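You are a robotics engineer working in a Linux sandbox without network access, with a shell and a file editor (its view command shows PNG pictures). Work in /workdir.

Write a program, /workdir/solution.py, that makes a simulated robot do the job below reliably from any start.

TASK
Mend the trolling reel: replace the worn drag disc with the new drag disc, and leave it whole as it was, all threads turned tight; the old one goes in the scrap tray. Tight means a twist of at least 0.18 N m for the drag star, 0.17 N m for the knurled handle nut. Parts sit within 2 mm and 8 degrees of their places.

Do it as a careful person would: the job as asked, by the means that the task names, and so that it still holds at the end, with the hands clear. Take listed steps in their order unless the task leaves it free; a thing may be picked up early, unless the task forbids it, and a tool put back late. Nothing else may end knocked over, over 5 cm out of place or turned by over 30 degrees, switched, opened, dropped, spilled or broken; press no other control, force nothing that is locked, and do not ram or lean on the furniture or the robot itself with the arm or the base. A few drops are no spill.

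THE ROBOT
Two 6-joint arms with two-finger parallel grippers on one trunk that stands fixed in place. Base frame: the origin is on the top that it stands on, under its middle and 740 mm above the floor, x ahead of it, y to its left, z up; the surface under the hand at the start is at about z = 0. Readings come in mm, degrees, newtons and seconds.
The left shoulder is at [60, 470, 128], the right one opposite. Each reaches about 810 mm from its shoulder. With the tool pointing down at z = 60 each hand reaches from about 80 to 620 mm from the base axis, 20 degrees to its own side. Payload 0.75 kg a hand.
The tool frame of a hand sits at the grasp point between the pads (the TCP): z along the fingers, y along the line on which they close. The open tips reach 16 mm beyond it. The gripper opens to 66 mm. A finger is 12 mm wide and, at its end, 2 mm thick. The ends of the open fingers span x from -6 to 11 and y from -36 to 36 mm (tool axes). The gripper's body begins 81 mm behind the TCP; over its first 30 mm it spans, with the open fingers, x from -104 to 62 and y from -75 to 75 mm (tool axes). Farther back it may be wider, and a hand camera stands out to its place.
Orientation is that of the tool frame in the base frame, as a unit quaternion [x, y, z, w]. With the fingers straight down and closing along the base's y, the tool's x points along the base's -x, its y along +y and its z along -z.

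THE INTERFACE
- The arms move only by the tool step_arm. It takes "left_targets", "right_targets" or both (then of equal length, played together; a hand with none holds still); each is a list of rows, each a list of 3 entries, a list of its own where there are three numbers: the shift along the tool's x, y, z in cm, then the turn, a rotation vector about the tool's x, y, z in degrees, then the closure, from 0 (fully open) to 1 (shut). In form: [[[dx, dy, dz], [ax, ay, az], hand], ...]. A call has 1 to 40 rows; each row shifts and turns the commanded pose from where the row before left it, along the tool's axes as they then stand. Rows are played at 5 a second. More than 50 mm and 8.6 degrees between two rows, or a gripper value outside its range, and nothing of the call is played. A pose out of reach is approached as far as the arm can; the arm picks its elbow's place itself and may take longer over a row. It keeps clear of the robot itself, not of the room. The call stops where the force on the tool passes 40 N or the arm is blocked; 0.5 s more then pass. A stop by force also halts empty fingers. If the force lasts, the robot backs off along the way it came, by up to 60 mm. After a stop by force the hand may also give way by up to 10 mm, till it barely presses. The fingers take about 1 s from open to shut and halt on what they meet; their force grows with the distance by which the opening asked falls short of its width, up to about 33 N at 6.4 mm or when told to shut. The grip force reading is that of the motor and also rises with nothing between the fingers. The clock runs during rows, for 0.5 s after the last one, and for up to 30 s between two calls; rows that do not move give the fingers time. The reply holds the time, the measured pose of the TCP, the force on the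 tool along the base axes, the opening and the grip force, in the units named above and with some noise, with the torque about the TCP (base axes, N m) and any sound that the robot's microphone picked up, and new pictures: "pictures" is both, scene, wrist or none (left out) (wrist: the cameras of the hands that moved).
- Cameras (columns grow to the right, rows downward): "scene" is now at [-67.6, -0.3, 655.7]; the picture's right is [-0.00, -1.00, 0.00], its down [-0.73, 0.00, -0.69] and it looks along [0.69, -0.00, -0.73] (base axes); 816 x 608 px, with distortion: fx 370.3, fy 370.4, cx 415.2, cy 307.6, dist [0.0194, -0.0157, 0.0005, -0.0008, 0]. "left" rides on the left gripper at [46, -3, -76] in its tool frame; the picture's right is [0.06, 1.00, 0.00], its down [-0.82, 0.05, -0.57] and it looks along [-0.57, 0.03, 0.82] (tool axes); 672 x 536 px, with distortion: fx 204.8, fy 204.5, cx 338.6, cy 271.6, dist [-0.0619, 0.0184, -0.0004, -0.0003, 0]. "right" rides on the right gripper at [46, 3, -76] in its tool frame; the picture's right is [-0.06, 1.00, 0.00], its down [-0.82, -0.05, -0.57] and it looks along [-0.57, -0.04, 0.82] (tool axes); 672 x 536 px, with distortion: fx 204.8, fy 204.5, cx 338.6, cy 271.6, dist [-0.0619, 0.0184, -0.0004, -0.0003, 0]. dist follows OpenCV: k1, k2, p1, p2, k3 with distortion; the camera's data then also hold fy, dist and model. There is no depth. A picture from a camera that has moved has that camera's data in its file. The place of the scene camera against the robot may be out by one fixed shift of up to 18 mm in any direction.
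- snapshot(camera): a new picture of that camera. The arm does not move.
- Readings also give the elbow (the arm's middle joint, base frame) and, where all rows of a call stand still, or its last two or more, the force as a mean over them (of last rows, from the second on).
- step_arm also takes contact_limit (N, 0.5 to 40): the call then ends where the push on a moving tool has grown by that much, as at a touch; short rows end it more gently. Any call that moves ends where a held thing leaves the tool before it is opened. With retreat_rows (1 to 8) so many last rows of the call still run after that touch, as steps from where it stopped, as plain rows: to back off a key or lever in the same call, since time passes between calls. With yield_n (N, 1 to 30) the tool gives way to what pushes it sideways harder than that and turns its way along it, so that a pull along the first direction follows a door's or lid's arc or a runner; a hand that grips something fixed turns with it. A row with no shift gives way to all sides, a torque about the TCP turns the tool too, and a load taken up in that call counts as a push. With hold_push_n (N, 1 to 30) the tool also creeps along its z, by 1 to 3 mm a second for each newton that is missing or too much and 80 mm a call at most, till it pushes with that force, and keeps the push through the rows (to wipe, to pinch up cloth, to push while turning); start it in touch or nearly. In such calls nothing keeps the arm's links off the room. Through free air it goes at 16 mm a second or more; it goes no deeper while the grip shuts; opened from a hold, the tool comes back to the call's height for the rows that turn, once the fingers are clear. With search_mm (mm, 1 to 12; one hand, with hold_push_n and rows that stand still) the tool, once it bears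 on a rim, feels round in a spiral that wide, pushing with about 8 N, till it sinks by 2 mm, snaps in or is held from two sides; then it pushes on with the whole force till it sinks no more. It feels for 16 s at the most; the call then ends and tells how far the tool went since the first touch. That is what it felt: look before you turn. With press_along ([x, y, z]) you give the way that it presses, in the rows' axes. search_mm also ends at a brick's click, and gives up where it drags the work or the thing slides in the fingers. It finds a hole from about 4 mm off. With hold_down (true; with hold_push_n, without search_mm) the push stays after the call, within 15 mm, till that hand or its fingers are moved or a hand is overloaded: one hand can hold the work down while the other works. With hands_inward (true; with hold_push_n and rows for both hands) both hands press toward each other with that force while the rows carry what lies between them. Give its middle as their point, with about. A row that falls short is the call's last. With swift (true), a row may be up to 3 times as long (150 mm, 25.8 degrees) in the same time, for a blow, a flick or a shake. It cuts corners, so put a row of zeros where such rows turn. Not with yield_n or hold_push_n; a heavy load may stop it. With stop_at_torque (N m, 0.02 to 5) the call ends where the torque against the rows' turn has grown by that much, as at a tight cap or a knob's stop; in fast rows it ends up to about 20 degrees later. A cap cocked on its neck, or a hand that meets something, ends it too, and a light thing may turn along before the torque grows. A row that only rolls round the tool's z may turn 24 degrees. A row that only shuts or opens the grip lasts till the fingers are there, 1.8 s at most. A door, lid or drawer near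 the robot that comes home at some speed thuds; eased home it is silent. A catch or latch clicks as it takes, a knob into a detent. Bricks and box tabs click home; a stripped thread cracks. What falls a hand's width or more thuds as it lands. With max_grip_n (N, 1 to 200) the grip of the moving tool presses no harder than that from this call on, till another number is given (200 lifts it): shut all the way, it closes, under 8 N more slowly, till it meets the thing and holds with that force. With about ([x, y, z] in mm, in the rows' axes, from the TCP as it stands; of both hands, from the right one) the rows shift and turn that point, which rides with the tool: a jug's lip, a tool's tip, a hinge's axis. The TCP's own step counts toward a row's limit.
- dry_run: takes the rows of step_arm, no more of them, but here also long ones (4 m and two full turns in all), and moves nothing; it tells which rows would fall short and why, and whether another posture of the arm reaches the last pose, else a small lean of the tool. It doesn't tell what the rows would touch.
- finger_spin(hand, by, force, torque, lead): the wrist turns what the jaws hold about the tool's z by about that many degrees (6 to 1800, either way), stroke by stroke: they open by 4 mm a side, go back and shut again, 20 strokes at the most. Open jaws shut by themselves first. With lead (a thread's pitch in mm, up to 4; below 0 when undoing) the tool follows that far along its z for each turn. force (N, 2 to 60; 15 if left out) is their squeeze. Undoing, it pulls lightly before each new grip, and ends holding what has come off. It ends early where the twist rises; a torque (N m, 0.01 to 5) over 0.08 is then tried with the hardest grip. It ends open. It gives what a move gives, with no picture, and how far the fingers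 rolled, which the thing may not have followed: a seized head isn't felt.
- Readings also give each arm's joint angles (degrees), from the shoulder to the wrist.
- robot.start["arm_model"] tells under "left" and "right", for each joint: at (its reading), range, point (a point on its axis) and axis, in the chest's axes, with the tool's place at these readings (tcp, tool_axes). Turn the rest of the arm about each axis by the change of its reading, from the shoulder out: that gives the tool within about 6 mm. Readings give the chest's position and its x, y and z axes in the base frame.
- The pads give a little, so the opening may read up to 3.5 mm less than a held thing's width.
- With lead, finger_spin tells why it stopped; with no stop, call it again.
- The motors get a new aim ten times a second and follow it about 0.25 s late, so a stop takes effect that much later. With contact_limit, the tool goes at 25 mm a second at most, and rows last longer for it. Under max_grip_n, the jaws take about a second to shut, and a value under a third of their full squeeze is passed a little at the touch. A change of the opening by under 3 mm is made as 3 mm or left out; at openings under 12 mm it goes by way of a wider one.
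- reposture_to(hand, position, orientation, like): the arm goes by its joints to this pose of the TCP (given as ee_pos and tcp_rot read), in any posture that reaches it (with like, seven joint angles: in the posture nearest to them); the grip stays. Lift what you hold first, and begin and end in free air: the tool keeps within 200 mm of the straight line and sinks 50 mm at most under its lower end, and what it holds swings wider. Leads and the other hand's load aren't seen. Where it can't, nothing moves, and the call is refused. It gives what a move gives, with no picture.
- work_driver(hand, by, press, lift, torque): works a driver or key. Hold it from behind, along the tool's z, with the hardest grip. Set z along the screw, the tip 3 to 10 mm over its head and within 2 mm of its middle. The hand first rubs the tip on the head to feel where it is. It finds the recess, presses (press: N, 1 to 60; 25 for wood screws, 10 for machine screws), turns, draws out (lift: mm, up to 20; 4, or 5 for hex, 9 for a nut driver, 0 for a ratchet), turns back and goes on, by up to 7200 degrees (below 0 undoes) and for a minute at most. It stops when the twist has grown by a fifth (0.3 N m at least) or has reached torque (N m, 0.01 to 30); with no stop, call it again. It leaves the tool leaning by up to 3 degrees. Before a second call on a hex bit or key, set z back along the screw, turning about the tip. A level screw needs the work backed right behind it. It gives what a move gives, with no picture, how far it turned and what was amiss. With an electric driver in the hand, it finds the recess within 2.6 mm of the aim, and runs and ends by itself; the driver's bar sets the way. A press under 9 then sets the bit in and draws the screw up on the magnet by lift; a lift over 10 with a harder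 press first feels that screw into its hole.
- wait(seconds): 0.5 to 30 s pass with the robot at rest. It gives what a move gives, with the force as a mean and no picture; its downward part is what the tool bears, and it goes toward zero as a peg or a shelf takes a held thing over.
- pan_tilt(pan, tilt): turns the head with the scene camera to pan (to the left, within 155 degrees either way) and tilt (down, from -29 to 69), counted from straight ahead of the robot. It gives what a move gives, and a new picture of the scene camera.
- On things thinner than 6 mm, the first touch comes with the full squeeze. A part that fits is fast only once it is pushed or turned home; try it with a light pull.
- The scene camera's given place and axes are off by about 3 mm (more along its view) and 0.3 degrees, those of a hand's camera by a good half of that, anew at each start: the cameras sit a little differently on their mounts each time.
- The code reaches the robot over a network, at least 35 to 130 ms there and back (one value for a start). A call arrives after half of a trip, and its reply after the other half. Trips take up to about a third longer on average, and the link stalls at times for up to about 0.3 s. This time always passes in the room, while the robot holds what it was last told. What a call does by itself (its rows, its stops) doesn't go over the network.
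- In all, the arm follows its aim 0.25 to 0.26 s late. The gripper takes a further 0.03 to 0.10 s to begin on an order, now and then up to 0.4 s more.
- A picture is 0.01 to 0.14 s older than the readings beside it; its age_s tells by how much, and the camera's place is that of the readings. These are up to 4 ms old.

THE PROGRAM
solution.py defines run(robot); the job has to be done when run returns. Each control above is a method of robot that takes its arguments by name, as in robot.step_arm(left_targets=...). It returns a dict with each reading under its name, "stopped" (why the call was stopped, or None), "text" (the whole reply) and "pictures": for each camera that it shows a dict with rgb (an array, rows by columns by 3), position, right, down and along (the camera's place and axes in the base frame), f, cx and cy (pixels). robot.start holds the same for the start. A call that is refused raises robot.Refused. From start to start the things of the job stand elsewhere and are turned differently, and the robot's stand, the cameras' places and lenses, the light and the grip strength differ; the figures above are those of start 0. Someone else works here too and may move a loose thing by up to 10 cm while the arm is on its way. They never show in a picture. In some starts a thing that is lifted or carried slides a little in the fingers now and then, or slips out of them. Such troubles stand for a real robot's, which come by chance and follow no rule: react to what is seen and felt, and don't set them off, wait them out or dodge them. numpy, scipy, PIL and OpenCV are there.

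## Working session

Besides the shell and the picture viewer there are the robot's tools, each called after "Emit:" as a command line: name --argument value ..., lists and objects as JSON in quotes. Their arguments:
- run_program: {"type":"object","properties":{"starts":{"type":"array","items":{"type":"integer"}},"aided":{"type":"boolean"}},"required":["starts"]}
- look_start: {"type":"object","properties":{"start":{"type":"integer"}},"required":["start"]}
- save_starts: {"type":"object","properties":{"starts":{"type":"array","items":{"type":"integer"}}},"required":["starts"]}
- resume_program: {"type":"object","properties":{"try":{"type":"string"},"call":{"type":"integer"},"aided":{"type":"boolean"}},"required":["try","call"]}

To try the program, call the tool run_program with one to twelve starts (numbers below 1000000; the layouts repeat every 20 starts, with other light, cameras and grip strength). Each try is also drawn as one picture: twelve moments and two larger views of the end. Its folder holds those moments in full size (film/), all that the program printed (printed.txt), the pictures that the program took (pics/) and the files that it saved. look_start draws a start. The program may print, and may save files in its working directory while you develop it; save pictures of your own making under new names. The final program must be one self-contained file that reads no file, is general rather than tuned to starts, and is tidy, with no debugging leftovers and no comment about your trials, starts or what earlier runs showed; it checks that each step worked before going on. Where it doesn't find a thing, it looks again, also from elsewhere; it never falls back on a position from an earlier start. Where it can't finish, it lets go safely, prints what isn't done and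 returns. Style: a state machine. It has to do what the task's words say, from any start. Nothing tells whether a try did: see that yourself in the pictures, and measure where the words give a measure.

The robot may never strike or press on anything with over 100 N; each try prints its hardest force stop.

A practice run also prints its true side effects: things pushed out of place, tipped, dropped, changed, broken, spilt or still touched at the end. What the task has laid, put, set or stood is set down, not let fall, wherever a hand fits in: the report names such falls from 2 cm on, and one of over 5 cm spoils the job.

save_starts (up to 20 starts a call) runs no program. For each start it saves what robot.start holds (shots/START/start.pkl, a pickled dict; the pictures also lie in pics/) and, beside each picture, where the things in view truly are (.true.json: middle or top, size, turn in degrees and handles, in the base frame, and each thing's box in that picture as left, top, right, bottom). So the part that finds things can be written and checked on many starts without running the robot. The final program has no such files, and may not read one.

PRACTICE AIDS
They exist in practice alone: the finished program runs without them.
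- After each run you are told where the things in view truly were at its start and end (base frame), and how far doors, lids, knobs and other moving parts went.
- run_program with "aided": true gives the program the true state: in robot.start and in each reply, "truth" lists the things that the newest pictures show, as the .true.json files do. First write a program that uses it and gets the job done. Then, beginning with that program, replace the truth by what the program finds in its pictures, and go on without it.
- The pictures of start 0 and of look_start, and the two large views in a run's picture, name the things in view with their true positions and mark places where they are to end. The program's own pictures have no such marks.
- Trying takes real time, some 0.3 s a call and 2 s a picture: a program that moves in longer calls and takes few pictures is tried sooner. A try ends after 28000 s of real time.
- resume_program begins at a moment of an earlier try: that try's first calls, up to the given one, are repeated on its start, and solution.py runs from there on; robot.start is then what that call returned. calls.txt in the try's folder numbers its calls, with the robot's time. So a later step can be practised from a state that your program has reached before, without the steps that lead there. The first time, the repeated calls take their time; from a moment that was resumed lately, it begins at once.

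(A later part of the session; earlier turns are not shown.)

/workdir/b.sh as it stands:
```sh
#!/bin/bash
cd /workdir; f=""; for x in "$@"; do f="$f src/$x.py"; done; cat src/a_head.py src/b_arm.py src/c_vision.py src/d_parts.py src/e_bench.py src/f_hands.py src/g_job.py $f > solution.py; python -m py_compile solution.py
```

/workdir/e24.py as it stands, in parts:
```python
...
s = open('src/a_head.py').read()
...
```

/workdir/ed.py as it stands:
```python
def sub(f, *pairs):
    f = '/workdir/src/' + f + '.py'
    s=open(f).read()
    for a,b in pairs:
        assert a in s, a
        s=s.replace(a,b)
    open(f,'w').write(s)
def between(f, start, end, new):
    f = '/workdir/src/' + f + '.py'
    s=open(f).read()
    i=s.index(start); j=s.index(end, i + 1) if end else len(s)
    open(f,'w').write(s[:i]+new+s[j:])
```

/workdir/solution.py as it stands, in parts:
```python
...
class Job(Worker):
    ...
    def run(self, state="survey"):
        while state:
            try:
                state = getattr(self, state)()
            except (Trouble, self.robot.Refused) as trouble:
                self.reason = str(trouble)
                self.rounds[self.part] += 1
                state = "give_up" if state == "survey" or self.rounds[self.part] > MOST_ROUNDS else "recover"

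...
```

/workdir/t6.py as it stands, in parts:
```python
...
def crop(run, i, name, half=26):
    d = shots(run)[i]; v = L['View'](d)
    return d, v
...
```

View /workdir/v/ends066.png

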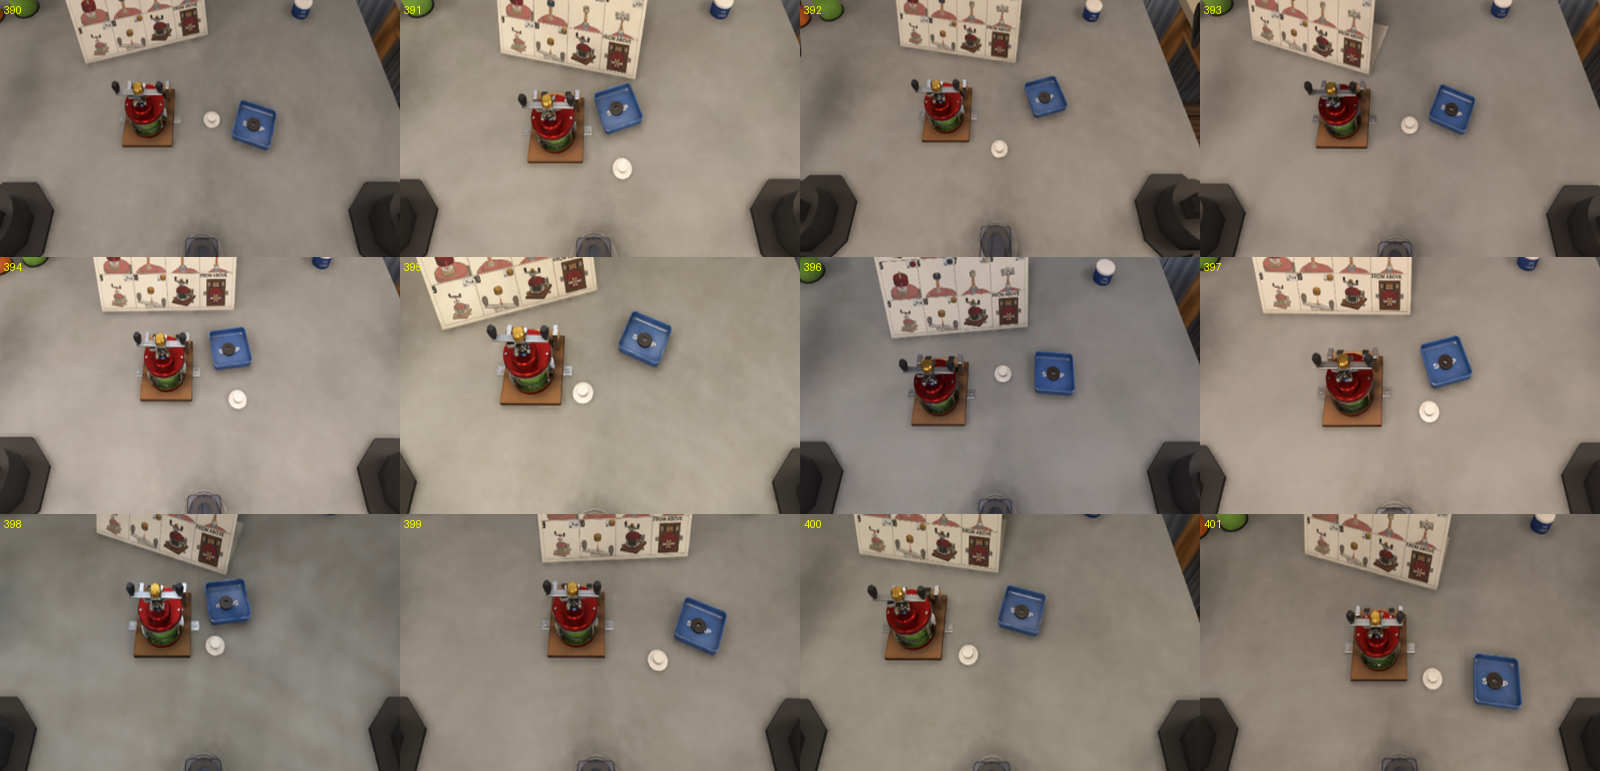

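```bash
cd /workdir; cat > e30.py <<'EOF'
from ed import *
sub('g_job', ("                self.reason = str(trouble)\n", "                self.reason = str(trouble)\n                print(\"Setback: %s.\" % self.reason)\n"))
EOF
python e30.py; ./b.sh; cp solution.py keep/solution_e30.py; diff keep/solution_e29.py solution.py
```

```text
1565a1566
>                 print("Setback: %s." % self.reason)
```

Emit:
run_program --starts '[402,403,404,405,406,407,408,409,410,411,412,413]'

```text
start 402: the program ran to its end; ended at 1084 s after 749 calls; force stops 0; side effects: none; picture: runs/067_start402/film.png
truly, at the start (base frame, mm): new drag disc middle [161.0, -95.0, 19.0], turned -74.0 degrees; drag spring stack middle [200.0, 100.0, 118.0], turned -90.0 degrees; crank handle middle [200.0, 100.0, 160.0], turned -90.0 degrees; gear cover middle [200.0, 100.0, 99.0], turned -90.0 degrees; drag star middle [200.0, 100.0, 138.0], turned -90.0 degrees; knurled handle nut middle [200.0, 100.0, 160.0], turned -90.0 degrees; scrap tray top [328.0, -52.0, 4.0], turned -64.0 degrees; leaflet middle [568.0, 118.0, 133.0], turned -106.0 degrees; scrap tray middle [328.0, -52.0, 11.0], turned -64.0 degrees; reel grease tub middle [620.0, -420.0, 23.0], turned -90.0 degrees
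truly, at the end (base frame, mm): drag spring stack middle [200.0, 100.0, 118.0], turned -105.0 degrees; crank handle middle [200.0, 100.0, 160.0], turned -90.0 degrees; gear cover middle [200.0, 100.0, 99.0], turned -91.0 degrees; drag star middle [200.0, 100.0, 138.0], turned -32.0 degrees; knurled handle nut middle [200.0, 100.0, 160.0], turned -35.0 degrees; worn drag disc middle [327.0, -53.0, 7.0], turned -110.0 degrees; scrap tray top [328.0, -52.0, 4.0], turned -64.0 degrees; reel grease tub middle [620.0, -420.0, 23.0], turned -90.0 degrees; fishing line spool middle [640.0, 600.0, 43.0], turned -90.0 degrees
The new drag disc is fitted, the threads are tight and the worn disc lies in the scrap tray.

start 403: the program ran to its end; ended at 1870 s after 1110 calls; force stops 0; side effects: none; picture: runs/067_start403/film.png
truly, at the start (base frame, mm): new drag disc middle [231.0, 86.0, 19.0], turned -90.0 degrees; drag spring stack middle [300.0, 200.0, 118.0], turned -90.0 degrees; crank handle middle [300.0, 200.0, 160.0], turned -90.0 degrees; gear cover middle [300.0, 200.0, 99.0], turned -90.0 degrees; drag star middle [300.0, 200.0, 138.0], turned -90.0 degrees; knurled handle nut middle [300.0, 200.0, 160.0], turned -90.0 degrees; scrap tray top [318.0, -80.0, 4.0], turned -115.0 degrees; white stand middle [231.0, 86.0, 8.0], turned -90.0 degrees; leaflet middle [561.0, 134.0, 133.0], turned -99.0 degrees
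truly, at the end (base frame, mm): drag spring stack middle [300.0, 200.0, 118.0], turned -40.0 degrees; crank handle middle [300.0, 200.0, 160.0], turned 90.0 degrees; gear cover middle [300.0, 200.0, 99.0], turned -90.0 degrees; drag star middle [300.0, 200.0, 138.0], turned -16.0 degrees; knurled handle nut middle [300.0, 200.0, 160.0], turned -39.0 degrees; worn drag disc middle [320.0, -80.0, 7.0], turned -71.0 degrees; scrap tray top [318.0, -80.0, 4.0], turned -115.0 degrees
Setback: the crank has slipped.
Setback: the spring stack is not where it was.
Setback: the handle nut has slipped.
Setback: the handle nut has slipped.
Setback: the handle nut has slipped.
Setback: the fingers do not close on the handle nut.
Setback: the handle nut does not take its thread.
The new drag disc is fitted, the threads are tight and the worn disc lies in the scrap tray.

start 404: the program ran to its end; ended at 1066 s after 712 calls; force stops 0; side effects: none; picture: runs/067_start404/film.png
truly, at the start (base frame, mm): new drag disc middle [356.0, -13.0, 19.0], turned -66.0 degrees; drag spring stack middle [300.0, 150.0, 118.0], turned -90.0 degrees; crank handle middle [300.0, 150.0, 160.0], turned -90.0 degrees; gear cover middle [300.0, 150.0, 99.0], turned -90.0 degrees; drag star middle [300.0, 150.0, 138.0], turned -90.0 degrees; knurled handle nut middle [300.0, 150.0, 160.0], turned -90.0 degrees; scrap tray top [367.0, -166.0, 4.0], turned -61.0 degrees; leaflet middle [535.0, 182.0, 133.0], turned -90.0 degrees; white stand middle [356.0, -13.0, 8.0], turned -66.0 degrees; scrap tray middle [367.0, -166.0, 11.0], turned -61.0 degrees
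truly, at the end (base frame, mm): drag spring stack middle [300.0, 150.0, 118.0], turned -90.0 degrees; crank handle middle [300.0, 150.0, 160.0], turned -90.0 degrees; gear cover middle [300.0, 150.0, 99.0], turned -90.0 degrees; drag star middle [300.0, 150.0, 138.0], turned -18.0 degrees; knurled handle nut middle [300.0, 150.0, 160.0], turned -23.0 degrees; worn drag disc middle [371.0, -165.0, 7.0], turned -111.0 degrees; scrap tray top [367.0, -166.0, 4.0], turned -61.0 degrees; leaflet middle [535.0, 182.0, 133.0], turned -90.0 degrees; scrap tray middle [367.0, -166.0, 11.0], turned -61.0 degrees
The new drag disc is fitted, the threads are tight and the worn disc lies in the scrap tray.

start 405: the program ran to its end; ended at 1085 s after 728 calls; force stops 0; side effects: none; picture: runs/067_start405/film.png
truly, at the start (base frame, mm): new drag disc middle [327.0, -55.0, 19.0], turned -87.0 degrees; drag spring stack middle [250.0, 100.0, 118.0], turned -90.0 degrees; crank handle middle [250.0, 100.0, 160.0], turned -90.0 degrees; gear cover middle [250.0, 100.0, 99.0], turned -90.0 degrees; drag star middle [250.0, 100.0, 138.0], turned -90.0 degrees; knurled handle nut middle [250.0, 100.0, 160.0], turned -90.0 degrees; scrap tray top [248.0, -180.0, 4.0], turned -109.0 degrees; leaflet middle [514.0, 129.0, 133.0], turned -81.0 degrees; scrap tray middle [248.0, -180.0, 11.0], turned -109.0 degrees; white stand middle [327.0, -55.0, 8.0], turned -87.0 degrees
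truly, at the end (base frame, mm): drag spring stack middle [250.0, 100.0, 118.0], turned -91.0 degrees; crank handle middle [250.0, 100.0, 160.0], turned -90.0 degrees; gear cover middle [250.0, 100.0, 99.0], turned -91.0 degrees; drag star middle [250.0, 100.0, 138.0], turned -27.0 degrees; knurled handle nut middle [250.0, 100.0, 160.0], turned -147.0 degrees; worn drag disc middle [249.0, -178.0, 7.0], turned -70.0 degrees; scrap tray top [248.0, -180.0, 4.0], turned -109.0 degrees; scrap tray middle [248.0, -180.0, 11.0], turned -109.0 degrees; leaflet middle [514.0, 129.0, 133.0], turned -81.0 degrees; reel grease tub middle [670.0, -420.0, 23.0], turned -90.0 degrees
The new drag disc is fitted, the threads are tight and the worn disc lies in the scrap tray.

start 406: the program ran to its end; ended at 1005 s after 707 calls; force stops 0; side effects: none; picture: runs/067_start406/film.png
truly, at the start (base frame, mm): new drag disc middle [270.0, -13.0, 19.0], turned -78.0 degrees; drag spring stack middle [300.0, 150.0, 118.0], turned -90.0 degrees; crank handle middle [300.0, 150.0, 160.0], turned -90.0 degrees; gear cover middle [300.0, 150.0, 99.0], turned -90.0 degrees; drag star middle [300.0, 150.0, 138.0], turned -90.0 degrees; knurled handle nut middle [300.0, 150.0, 160.0], turned -90.0 degrees; scrap tray top [236.0, -127.0, 4.0], turned -106.0 degrees; leaflet middle [609.0, 182.0, 133.0], turned -84.0 degrees
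truly, at the end (base frame, mm): drag spring stack middle [300.0, 150.0, 118.0], turned -90.0 degrees; crank handle middle [300.0, 150.0, 160.0], turned -90.0 degrees; gear cover middle [300.0, 150.0, 99.0], turned -90.0 degrees; drag star middle [300.0, 150.0, 138.0], turned -15.0 degrees; knurled handle nut middle [300.0, 150.0, 160.0], turned -70.0 degrees; worn drag disc middle [237.0, -128.0, 7.0], turned -70.0 degrees; scrap tray top [236.0, -127.0, 4.0], turned -106.0 degrees; scrap tray middle [236.0, -127.0, 11.0], turned -106.0 degrees
The new drag disc is fitted, the threads are tight and the worn disc lies in the scrap tray.

start 407: the program ran to its end; ended at 1056 s after 737 calls; force stops 0; side effects: none; picture: runs/067_start407/film.png
truly, at the start (base frame, mm): new drag disc middle [366.0, 26.0, 19.0], turned -116.0 degrees; drag spring stack middle [300.0, 200.0, 118.0], turned -90.0 degrees; crank handle middle [300.0, 200.0, 160.0], turned -90.0 degrees; gear cover middle [300.0, 200.0, 99.0], turned -90.0 degrees; drag star middle [300.0, 200.0, 138.0], turned -90.0 degrees; knurled handle nut middle [300.0, 200.0, 160.0], turned -90.0 degrees; scrap tray top [417.0, -96.0, 4.0], turned -61.0 degrees; leaflet middle [637.0, 228.0, 133.0], turned -75.0 degrees; white stand middle [366.0, 26.0, 8.0], turned -116.0 degrees
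truly, at the end (base frame, mm): drag spring stack middle [300.0, 200.0, 118.0], turned -104.0 degrees; crank handle middle [300.0, 200.0, 160.0], turned -90.0 degrees; gear cover middle [300.0, 200.0, 99.0], turned -90.0 degrees; drag star middle [300.0, 200.0, 138.0], turned -14.0 degrees; knurled handle nut middle [300.0, 200.0, 160.0], turned -34.0 degrees; worn drag disc middle [421.0, -94.0, 7.0], turned -110.0 degrees; scrap tray top [417.0, -96.0, 4.0], turned -61.0 degrees
The new drag disc is fitted, the threads are tight and the worn disc lies in the scrap tray.

start 408: the program ran to its end; ended at 1044 s after 724 calls; force stops 0; side effects: none; picture: runs/067_start408/film.png
truly, at the start (base frame, mm): new drag disc middle [228.0, -31.0, 19.0], turned -102.0 degrees; drag spring stack middle [300.0, 150.0, 118.0], turned -90.0 degrees; crank handle middle [300.0, 150.0, 160.0], turned -90.0 degrees; gear cover middle [300.0, 150.0, 99.0], turned -90.0 degrees; drag star middle [300.0, 150.0, 138.0], turned -90.0 degrees; knurled handle nut middle [300.0, 150.0, 160.0], turned -90.0 degrees; scrap tray top [390.0, -96.0, 4.0], turned -71.0 degrees; leaflet middle [579.0, 279.0, 133.0], turned -84.0 degrees; white stand middle [228.0, -31.0, 8.0], turned -102.0 degrees
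truly, at the end (base frame, mm): drag spring stack middle [300.0, 150.0, 118.0], turned -90.0 degrees; crank handle middle [300.0, 150.0, 160.0], turned -91.0 degrees; gear cover middle [300.0, 150.0, 99.0], turned -90.0 degrees; drag star middle [300.0, 150.0, 138.0], turned -18.0 degrees; knurled handle nut middle [300.0, 150.0, 160.0], turned -94.0 degrees; worn drag disc middle [392.0, -93.0, 7.0], turned -111.0 degrees; scrap tray top [391.0, -94.0, 4.0], turned -71.0 degrees; leaflet middle [579.0, 279.0, 133.0], turned -84.0 degrees
The new drag disc is fitted, the threads are tight and the worn disc lies in the scrap tray.

start 409: the program ran to its end; ended at 1146 s after 785 calls; force stops 0; side effects: none; picture: runs/067_start409/film.png
truly, at the start (base frame, mm): new drag disc middle [264.0, -45.0, 19.0], turned -76.0 degrees; drag spring stack middle [300.0, 150.0, 118.0], turned -90.0 degrees; crank handle middle [300.0, 150.0, 160.0], turned -90.0 degrees; gear cover middle [300.0, 150.0, 99.0], turned -90.0 degrees; drag star middle [300.0, 150.0, 138.0], turned -90.0 degrees; knurled handle nut middle [300.0, 150.0, 160.0], turned -90.0 degrees; scrap tray top [294.0, -149.0, 4.0], turned -90.0 degrees
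truly, at the end (base frame, mm): drag spring stack middle [300.0, 150.0, 118.0], turned -90.0 degrees; crank handle middle [300.0, 150.0, 160.0], turned -90.0 degrees; gear cover middle [300.0, 150.0, 99.0], turned -90.0 degrees; drag star middle [300.0, 150.0, 138.0], turned 101.0 degrees; knurled handle nut middle [300.0, 150.0, 160.0], turned -39.0 degrees; worn drag disc middle [296.0, -147.0, 7.0], turned -90.0 degrees; scrap tray top [294.0, -149.0, 4.0], turned -90.0 degrees; scrap tray middle [294.0, -149.0, 11.0], turned -90.0 degrees
Setback: the drag star has slipped.
The new drag disc is fitted, the threads are tight and the worn disc lies in the scrap tray.

start 410: the program ran to its end; ended at 1045 s after 732 calls; force stops 0; side effects: none; picture: runs/067_start410/film.png
truly, at the start (base frame, mm): new drag disc middle [325.0, -32.0, 19.0], turned -87.0 degrees; drag spring stack middle [300.0, 150.0, 118.0], turned -90.0 degrees; crank handle middle [300.0, 150.0, 160.0], turned -90.0 degrees; gear cover middle [300.0, 150.0, 99.0], turned -90.0 degrees; drag star middle [300.0, 150.0, 138.0], turned -90.0 degrees; knurled handle nut middle [300.0, 150.0, 160.0], turned -90.0 degrees; scrap tray top [305.0, -153.0, 4.0], turned -109.0 degrees; white stand middle [325.0, -32.0, 8.0], turned -87.0 degrees; leaflet middle [657.0, 202.0, 133.0], turned -74.0 degrees
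truly, at the end (base frame, mm): drag spring stack middle [300.0, 150.0, 118.0], turned -90.0 degrees; crank handle middle [300.0, 150.0, 160.0], turned -91.0 degrees; gear cover middle [300.0, 150.0, 99.0], turned -90.0 degrees; drag star middle [300.0, 150.0, 138.0], turned -18.0 degrees; knurled handle nut middle [300.0, 150.0, 160.0], turned -28.0 degrees; worn drag disc middle [308.0, -152.0, 7.0], turned -70.0 degrees; scrap tray top [305.0, -153.0, 4.0], turned -109.0 degrees; scrap tray middle [305.0, -153.0, 11.0], turned -109.0 degrees
The new drag disc is fitted, the threads are tight and the worn disc lies in the scrap tray.

start 411: the program ran to its end; ended at 1002 s after 720 calls; force stops 0; side effects: none; picture: runs/067_start411/film.png
truly, at the start (base frame, mm): new drag disc middle [187.0, -70.0, 19.0], turned -57.0 degrees; drag spring stack middle [250.0, 100.0, 118.0], turned -90.0 degrees; crank handle middle [250.0, 100.0, 160.0], turned -90.0 degrees; gear cover middle [250.0, 100.0, 99.0], turned -90.0 degrees; drag star middle [250.0, 100.0, 138.0], turned -90.0 degrees; knurled handle nut middle [250.0, 100.0, 160.0], turned -90.0 degrees; scrap tray top [334.0, -64.0, 4.0], turned -72.0 degrees; leaflet middle [562.0, 67.0, 133.0], turned -102.0 degrees; scrap tray middle [334.0, -64.0, 11.0], turned -72.0 degrees; white stand middle [187.0, -70.0, 8.0], turned -57.0 degrees
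truly, at the end (base frame, mm): drag spring stack middle [250.0, 100.0, 118.0], turned -89.0 degrees; crank handle middle [250.0, 100.0, 160.0], turned -90.0 degrees; gear cover middle [250.0, 100.0, 99.0], turned -90.0 degrees; drag star middle [250.0, 100.0, 138.0], turned -29.0 degrees; knurled handle nut middle [250.0, 100.0, 160.0], turned -26.0 degrees; worn drag disc middle [337.0, -63.0, 7.0], turned -30.0 degrees; scrap tray top [334.0, -64.0, 4.0], turned -72.0 degrees; reel grease tub middle [670.0, -420.0, 23.0], turned -90.0 degrees
The new drag disc is fitted, the threads are tight and the worn disc lies in the scrap tray.

start 412: the program ran to its end; ended at 1083 s after 743 calls; force stops 0; side effects: none; picture: runs/067_start412/film.png
truly, at the start (base frame, mm): new drag disc middle [229.0, -9.0, 19.0], turned -113.0 degrees; drag spring stack middle [300.0, 150.0, 118.0], turned -90.0 degrees; crank handle middle [300.0, 150.0, 160.0], turned -90.0 degrees; gear cover middle [300.0, 150.0, 99.0], turned -90.0 degrees; drag star middle [300.0, 150.0, 138.0], turned -90.0 degrees; knurled handle nut middle [300.0, 150.0, 160.0], turned -90.0 degrees; scrap tray top [383.0, -155.0, 4.0], turned -74.0 degrees; white stand middle [229.0, -9.0, 8.0], turned -113.0 degrees; leaflet middle [640.0, 124.0, 133.0], turned -100.0 degrees
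truly, at the end (base frame, mm): drag spring stack middle [300.0, 150.0, 118.0], turned -89.0 degrees; crank handle middle [300.0, 150.0, 160.0], turned -90.0 degrees; gear cover middle [300.0, 150.0, 99.0], turned -90.0 degrees; drag star middle [300.0, 150.0, 138.0], turned -18.0 degrees; knurled handle nut middle [300.0, 150.0, 160.0], turned -40.0 degrees; worn drag disc middle [384.0, -157.0, 7.0], turned -71.0 degrees; scrap tray top [383.0, -155.0, 4.0], turned -74.0 degrees; scrap tray middle [383.0, -155.0, 11.0], turned -74.0 degrees
The new drag disc is fitted, the threads are tight and the worn disc lies in the scrap tray.

start 413: the program ran to its end; ended at 1080 s after 740 calls; force stops 0; side effects: none; picture: runs/067_start413/film.png
truly, at the start (base frame, mm): new drag disc middle [312.0, -38.0, 19.0], turned -116.0 degrees; drag spring stack middle [300.0, 150.0, 118.0], turned -90.0 degrees; crank handle middle [300.0, 150.0, 160.0], turned -90.0 degrees; gear cover middle [300.0, 150.0, 99.0], turned -90.0 degrees; drag star middle [300.0, 150.0, 138.0], turned -90.0 degrees; knurled handle nut middle [300.0, 150.0, 160.0], turned -90.0 degrees; scrap tray top [354.0, -161.0, 4.0], turned -114.0 degrees; white stand middle [312.0, -38.0, 8.0], turned -116.0 degrees; leaflet middle [622.0, 260.0, 133.0], turned -108.0 degrees; scrap tray middle [354.0, -161.0, 11.0], turned -114.0 degrees
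truly, at the end (base frame, mm): drag spring stack middle [300.0, 150.0, 118.0], turned -32.0 degrees; crank handle middle [300.0, 150.0, 160.0], turned -90.0 degrees; gear cover middle [300.0, 150.0, 99.0], turned -90.0 degrees; drag star middle [300.0, 150.0, 138.0], turned -22.0 degrees; knurled handle nut middle [300.0, 150.0, 160.0], turned 20.0 degrees; worn drag disc middle [355.0, -161.0, 7.0], turned -71.0 degrees; scrap tray top [354.0, -161.0, 4.0], turned -114.0 degrees; leaflet middle [622.0, 260.0, 133.0], turned -108.0 degrees; scrap tray middle [354.0, -161.0, 11.0], turned -114.0 degrees
The new drag disc is fitted, the threads are tight and the worn disc lies in the scrap tray.
```

```bash
cd /workdir; ls runs/067_start403/pics | grep png | awk 'NR<=14 || NR%25==0' | tr '\n' ' '; ls runs/067_start403/pics | grep png | tail -5 | tr '\n' ' '; python - <<'EOF'
import glob
from PIL import Image, ImageDraw
tiles = []
for d in sorted(glob.glob('runs/067_start*')):
    im = Image.open(sorted(glob.glob(d + '/film/11_*.png'))[0]).convert('RGB')
    w, h = im.size
    t = im.crop((int(w*.22), int(h*.25), int(w*.80), int(h*.75))).resize((400, 257), Image.LANCZOS)
    ImageDraw.Draw(t).text((4, 4), d[-3:], fill='yellow'); tiles.append(t)
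m = Image.new('RGB', (1600, 771))
for i, t in enumerate(tiles): m.paste(t, (400 * (i % 4), 257 * (i // 4)))
m.save('v/ends067.png')
EOF
```

```text
000_left.png 000_right.png 000_scene.png 001_scene.png 005_left.png 008_left.png 010_left.png 013_left.png 015_left.png 018_left.png 020_left.png 033_left.png 042_left.png 1001_left.png 1036_left.png 163_left.png 296_left.png 445_right.png 587_left.png 774_left.png 853_left.png 936_left.png 991_left.png 993_left.png 995_left.png 997_left.png 999_left.png 
```

View /workdir/v/ends067.png

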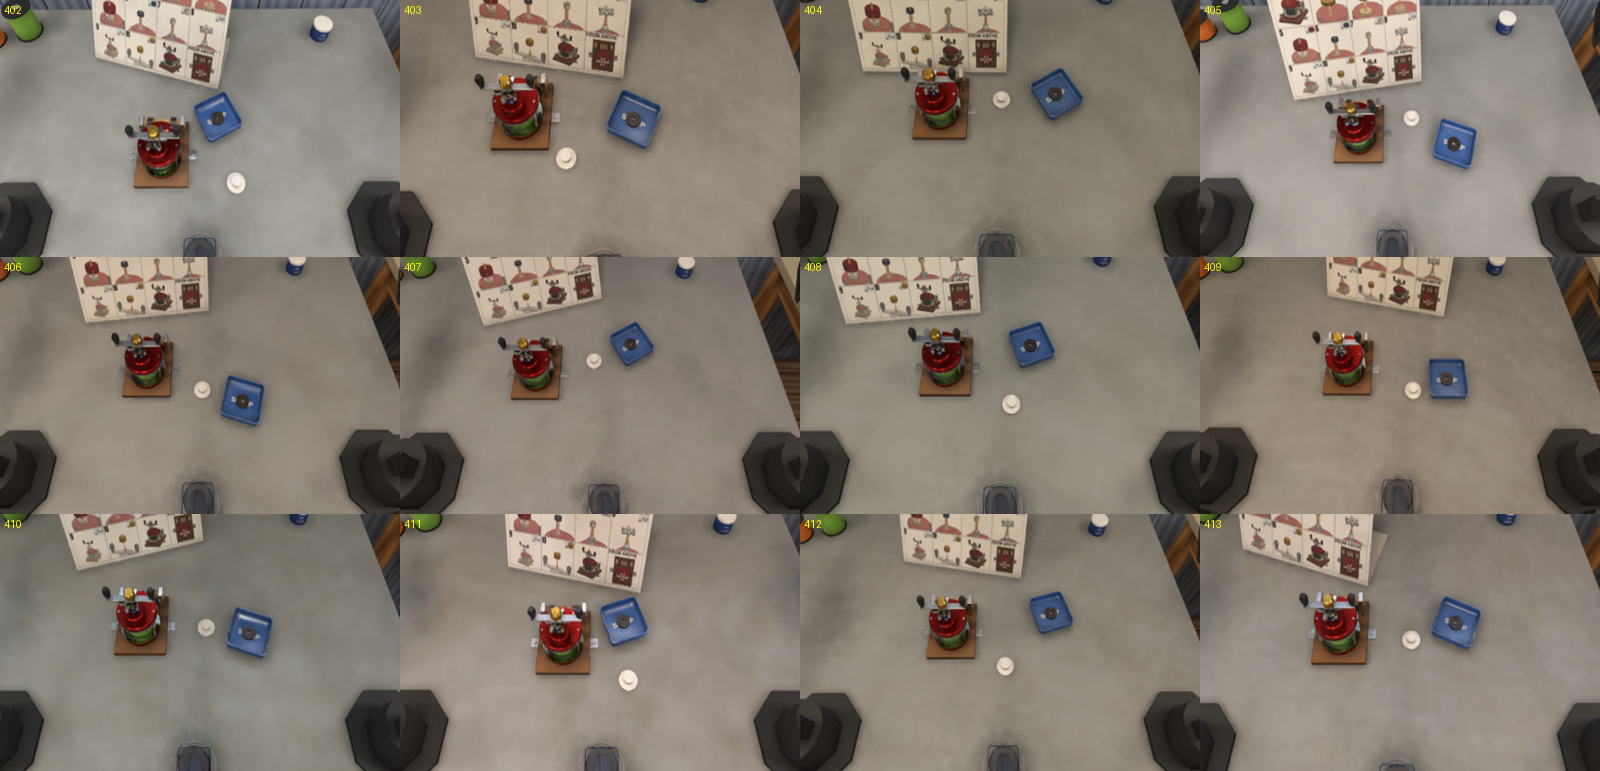

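```bash
cd /workdir; python - <<'EOF'
import glob, json, os, numpy as np
from PIL import Image, ImageDraw
fs = sorted(glob.glob('runs/067_start403/pics/*_left.png'), key=lambda f: int(os.path.basename(f).split('_')[0]))
ns = [int(os.path.basename(f).split('_')[0]) for f in fs]
print([n for n in ns if 85 < n < 215], [n for n in ns if 740 < n < 880], ns[-6:])
pick = [f for f, n in zip(fs, ns) if 95 < n < 190][:20]
m = Image.new('RGB', (1600, 256 * ((len(pick) + 4) // 5)))
for i, f in enumerate(pick):
    t = Image.open(f).convert('RGB').crop((120, 20, 560, 372)).resize((320, 256), Image.LANCZOS)
    ImageDraw.Draw(t).text((4, 4), os.path.basename(f), fill='yellow'); m.paste(t, (320 * (i % 5), 256 * (i // 5)))
m.save('v/crank403.png')
EOF
```

```text
[125, 133, 137, 143, 154, 157, 160, 163, 166, 168, 171, 173, 175, 179, 181, 193, 195, 197, 199, 201, 204, 213] [753, 757, 759, 774, 776, 778, 781, 783, 798, 800, 802, 805, 807, 822, 824, 826, 828, 830, 832, 834, 837, 839, 841, 843, 845, 847, 849, 851, 853, 855, 857, 860, 862, 876, 878] [1087, 1090, 1092, 1103, 1105, 1169]
```

View /workdir/v/crank403.png

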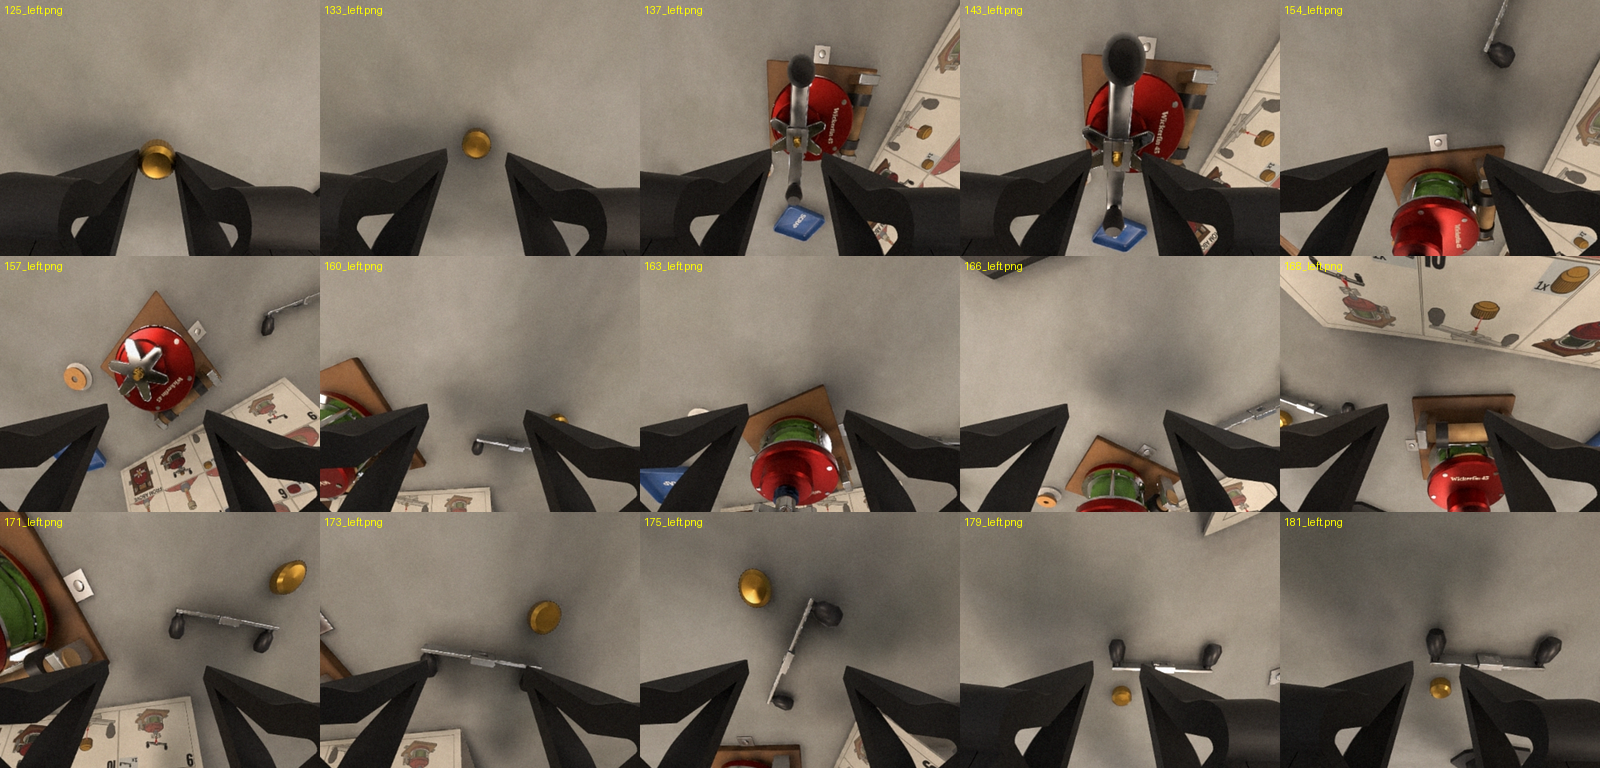

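```bash
cd /workdir; cmp solution.py runs/067_start413/solution.py && echo "identical to the file that ran"; grep -c Setback runs/067_start*/printed.txt | tr '\n' ' '; grep -n "open(\|pickle\|truth\|CFG" solution.py | wc -l
```

```text
identical to the file that ran
runs/067_start402/printed.txt:0 runs/067_start403/printed.txt:7 runs/067_start404/printed.txt:0 runs/067_start405/printed.txt:0 runs/067_start406/printed.txt:0 runs/067_start407/printed.txt:0 runs/067_start408/printed.txt:0 runs/067_start409/printed.txt:1 runs/067_start410/printed.txt:0 runs/067_start411/printed.txt:0 runs/067_start412/printed.txt:0 runs/067_start413/printed.txt:0 0
```

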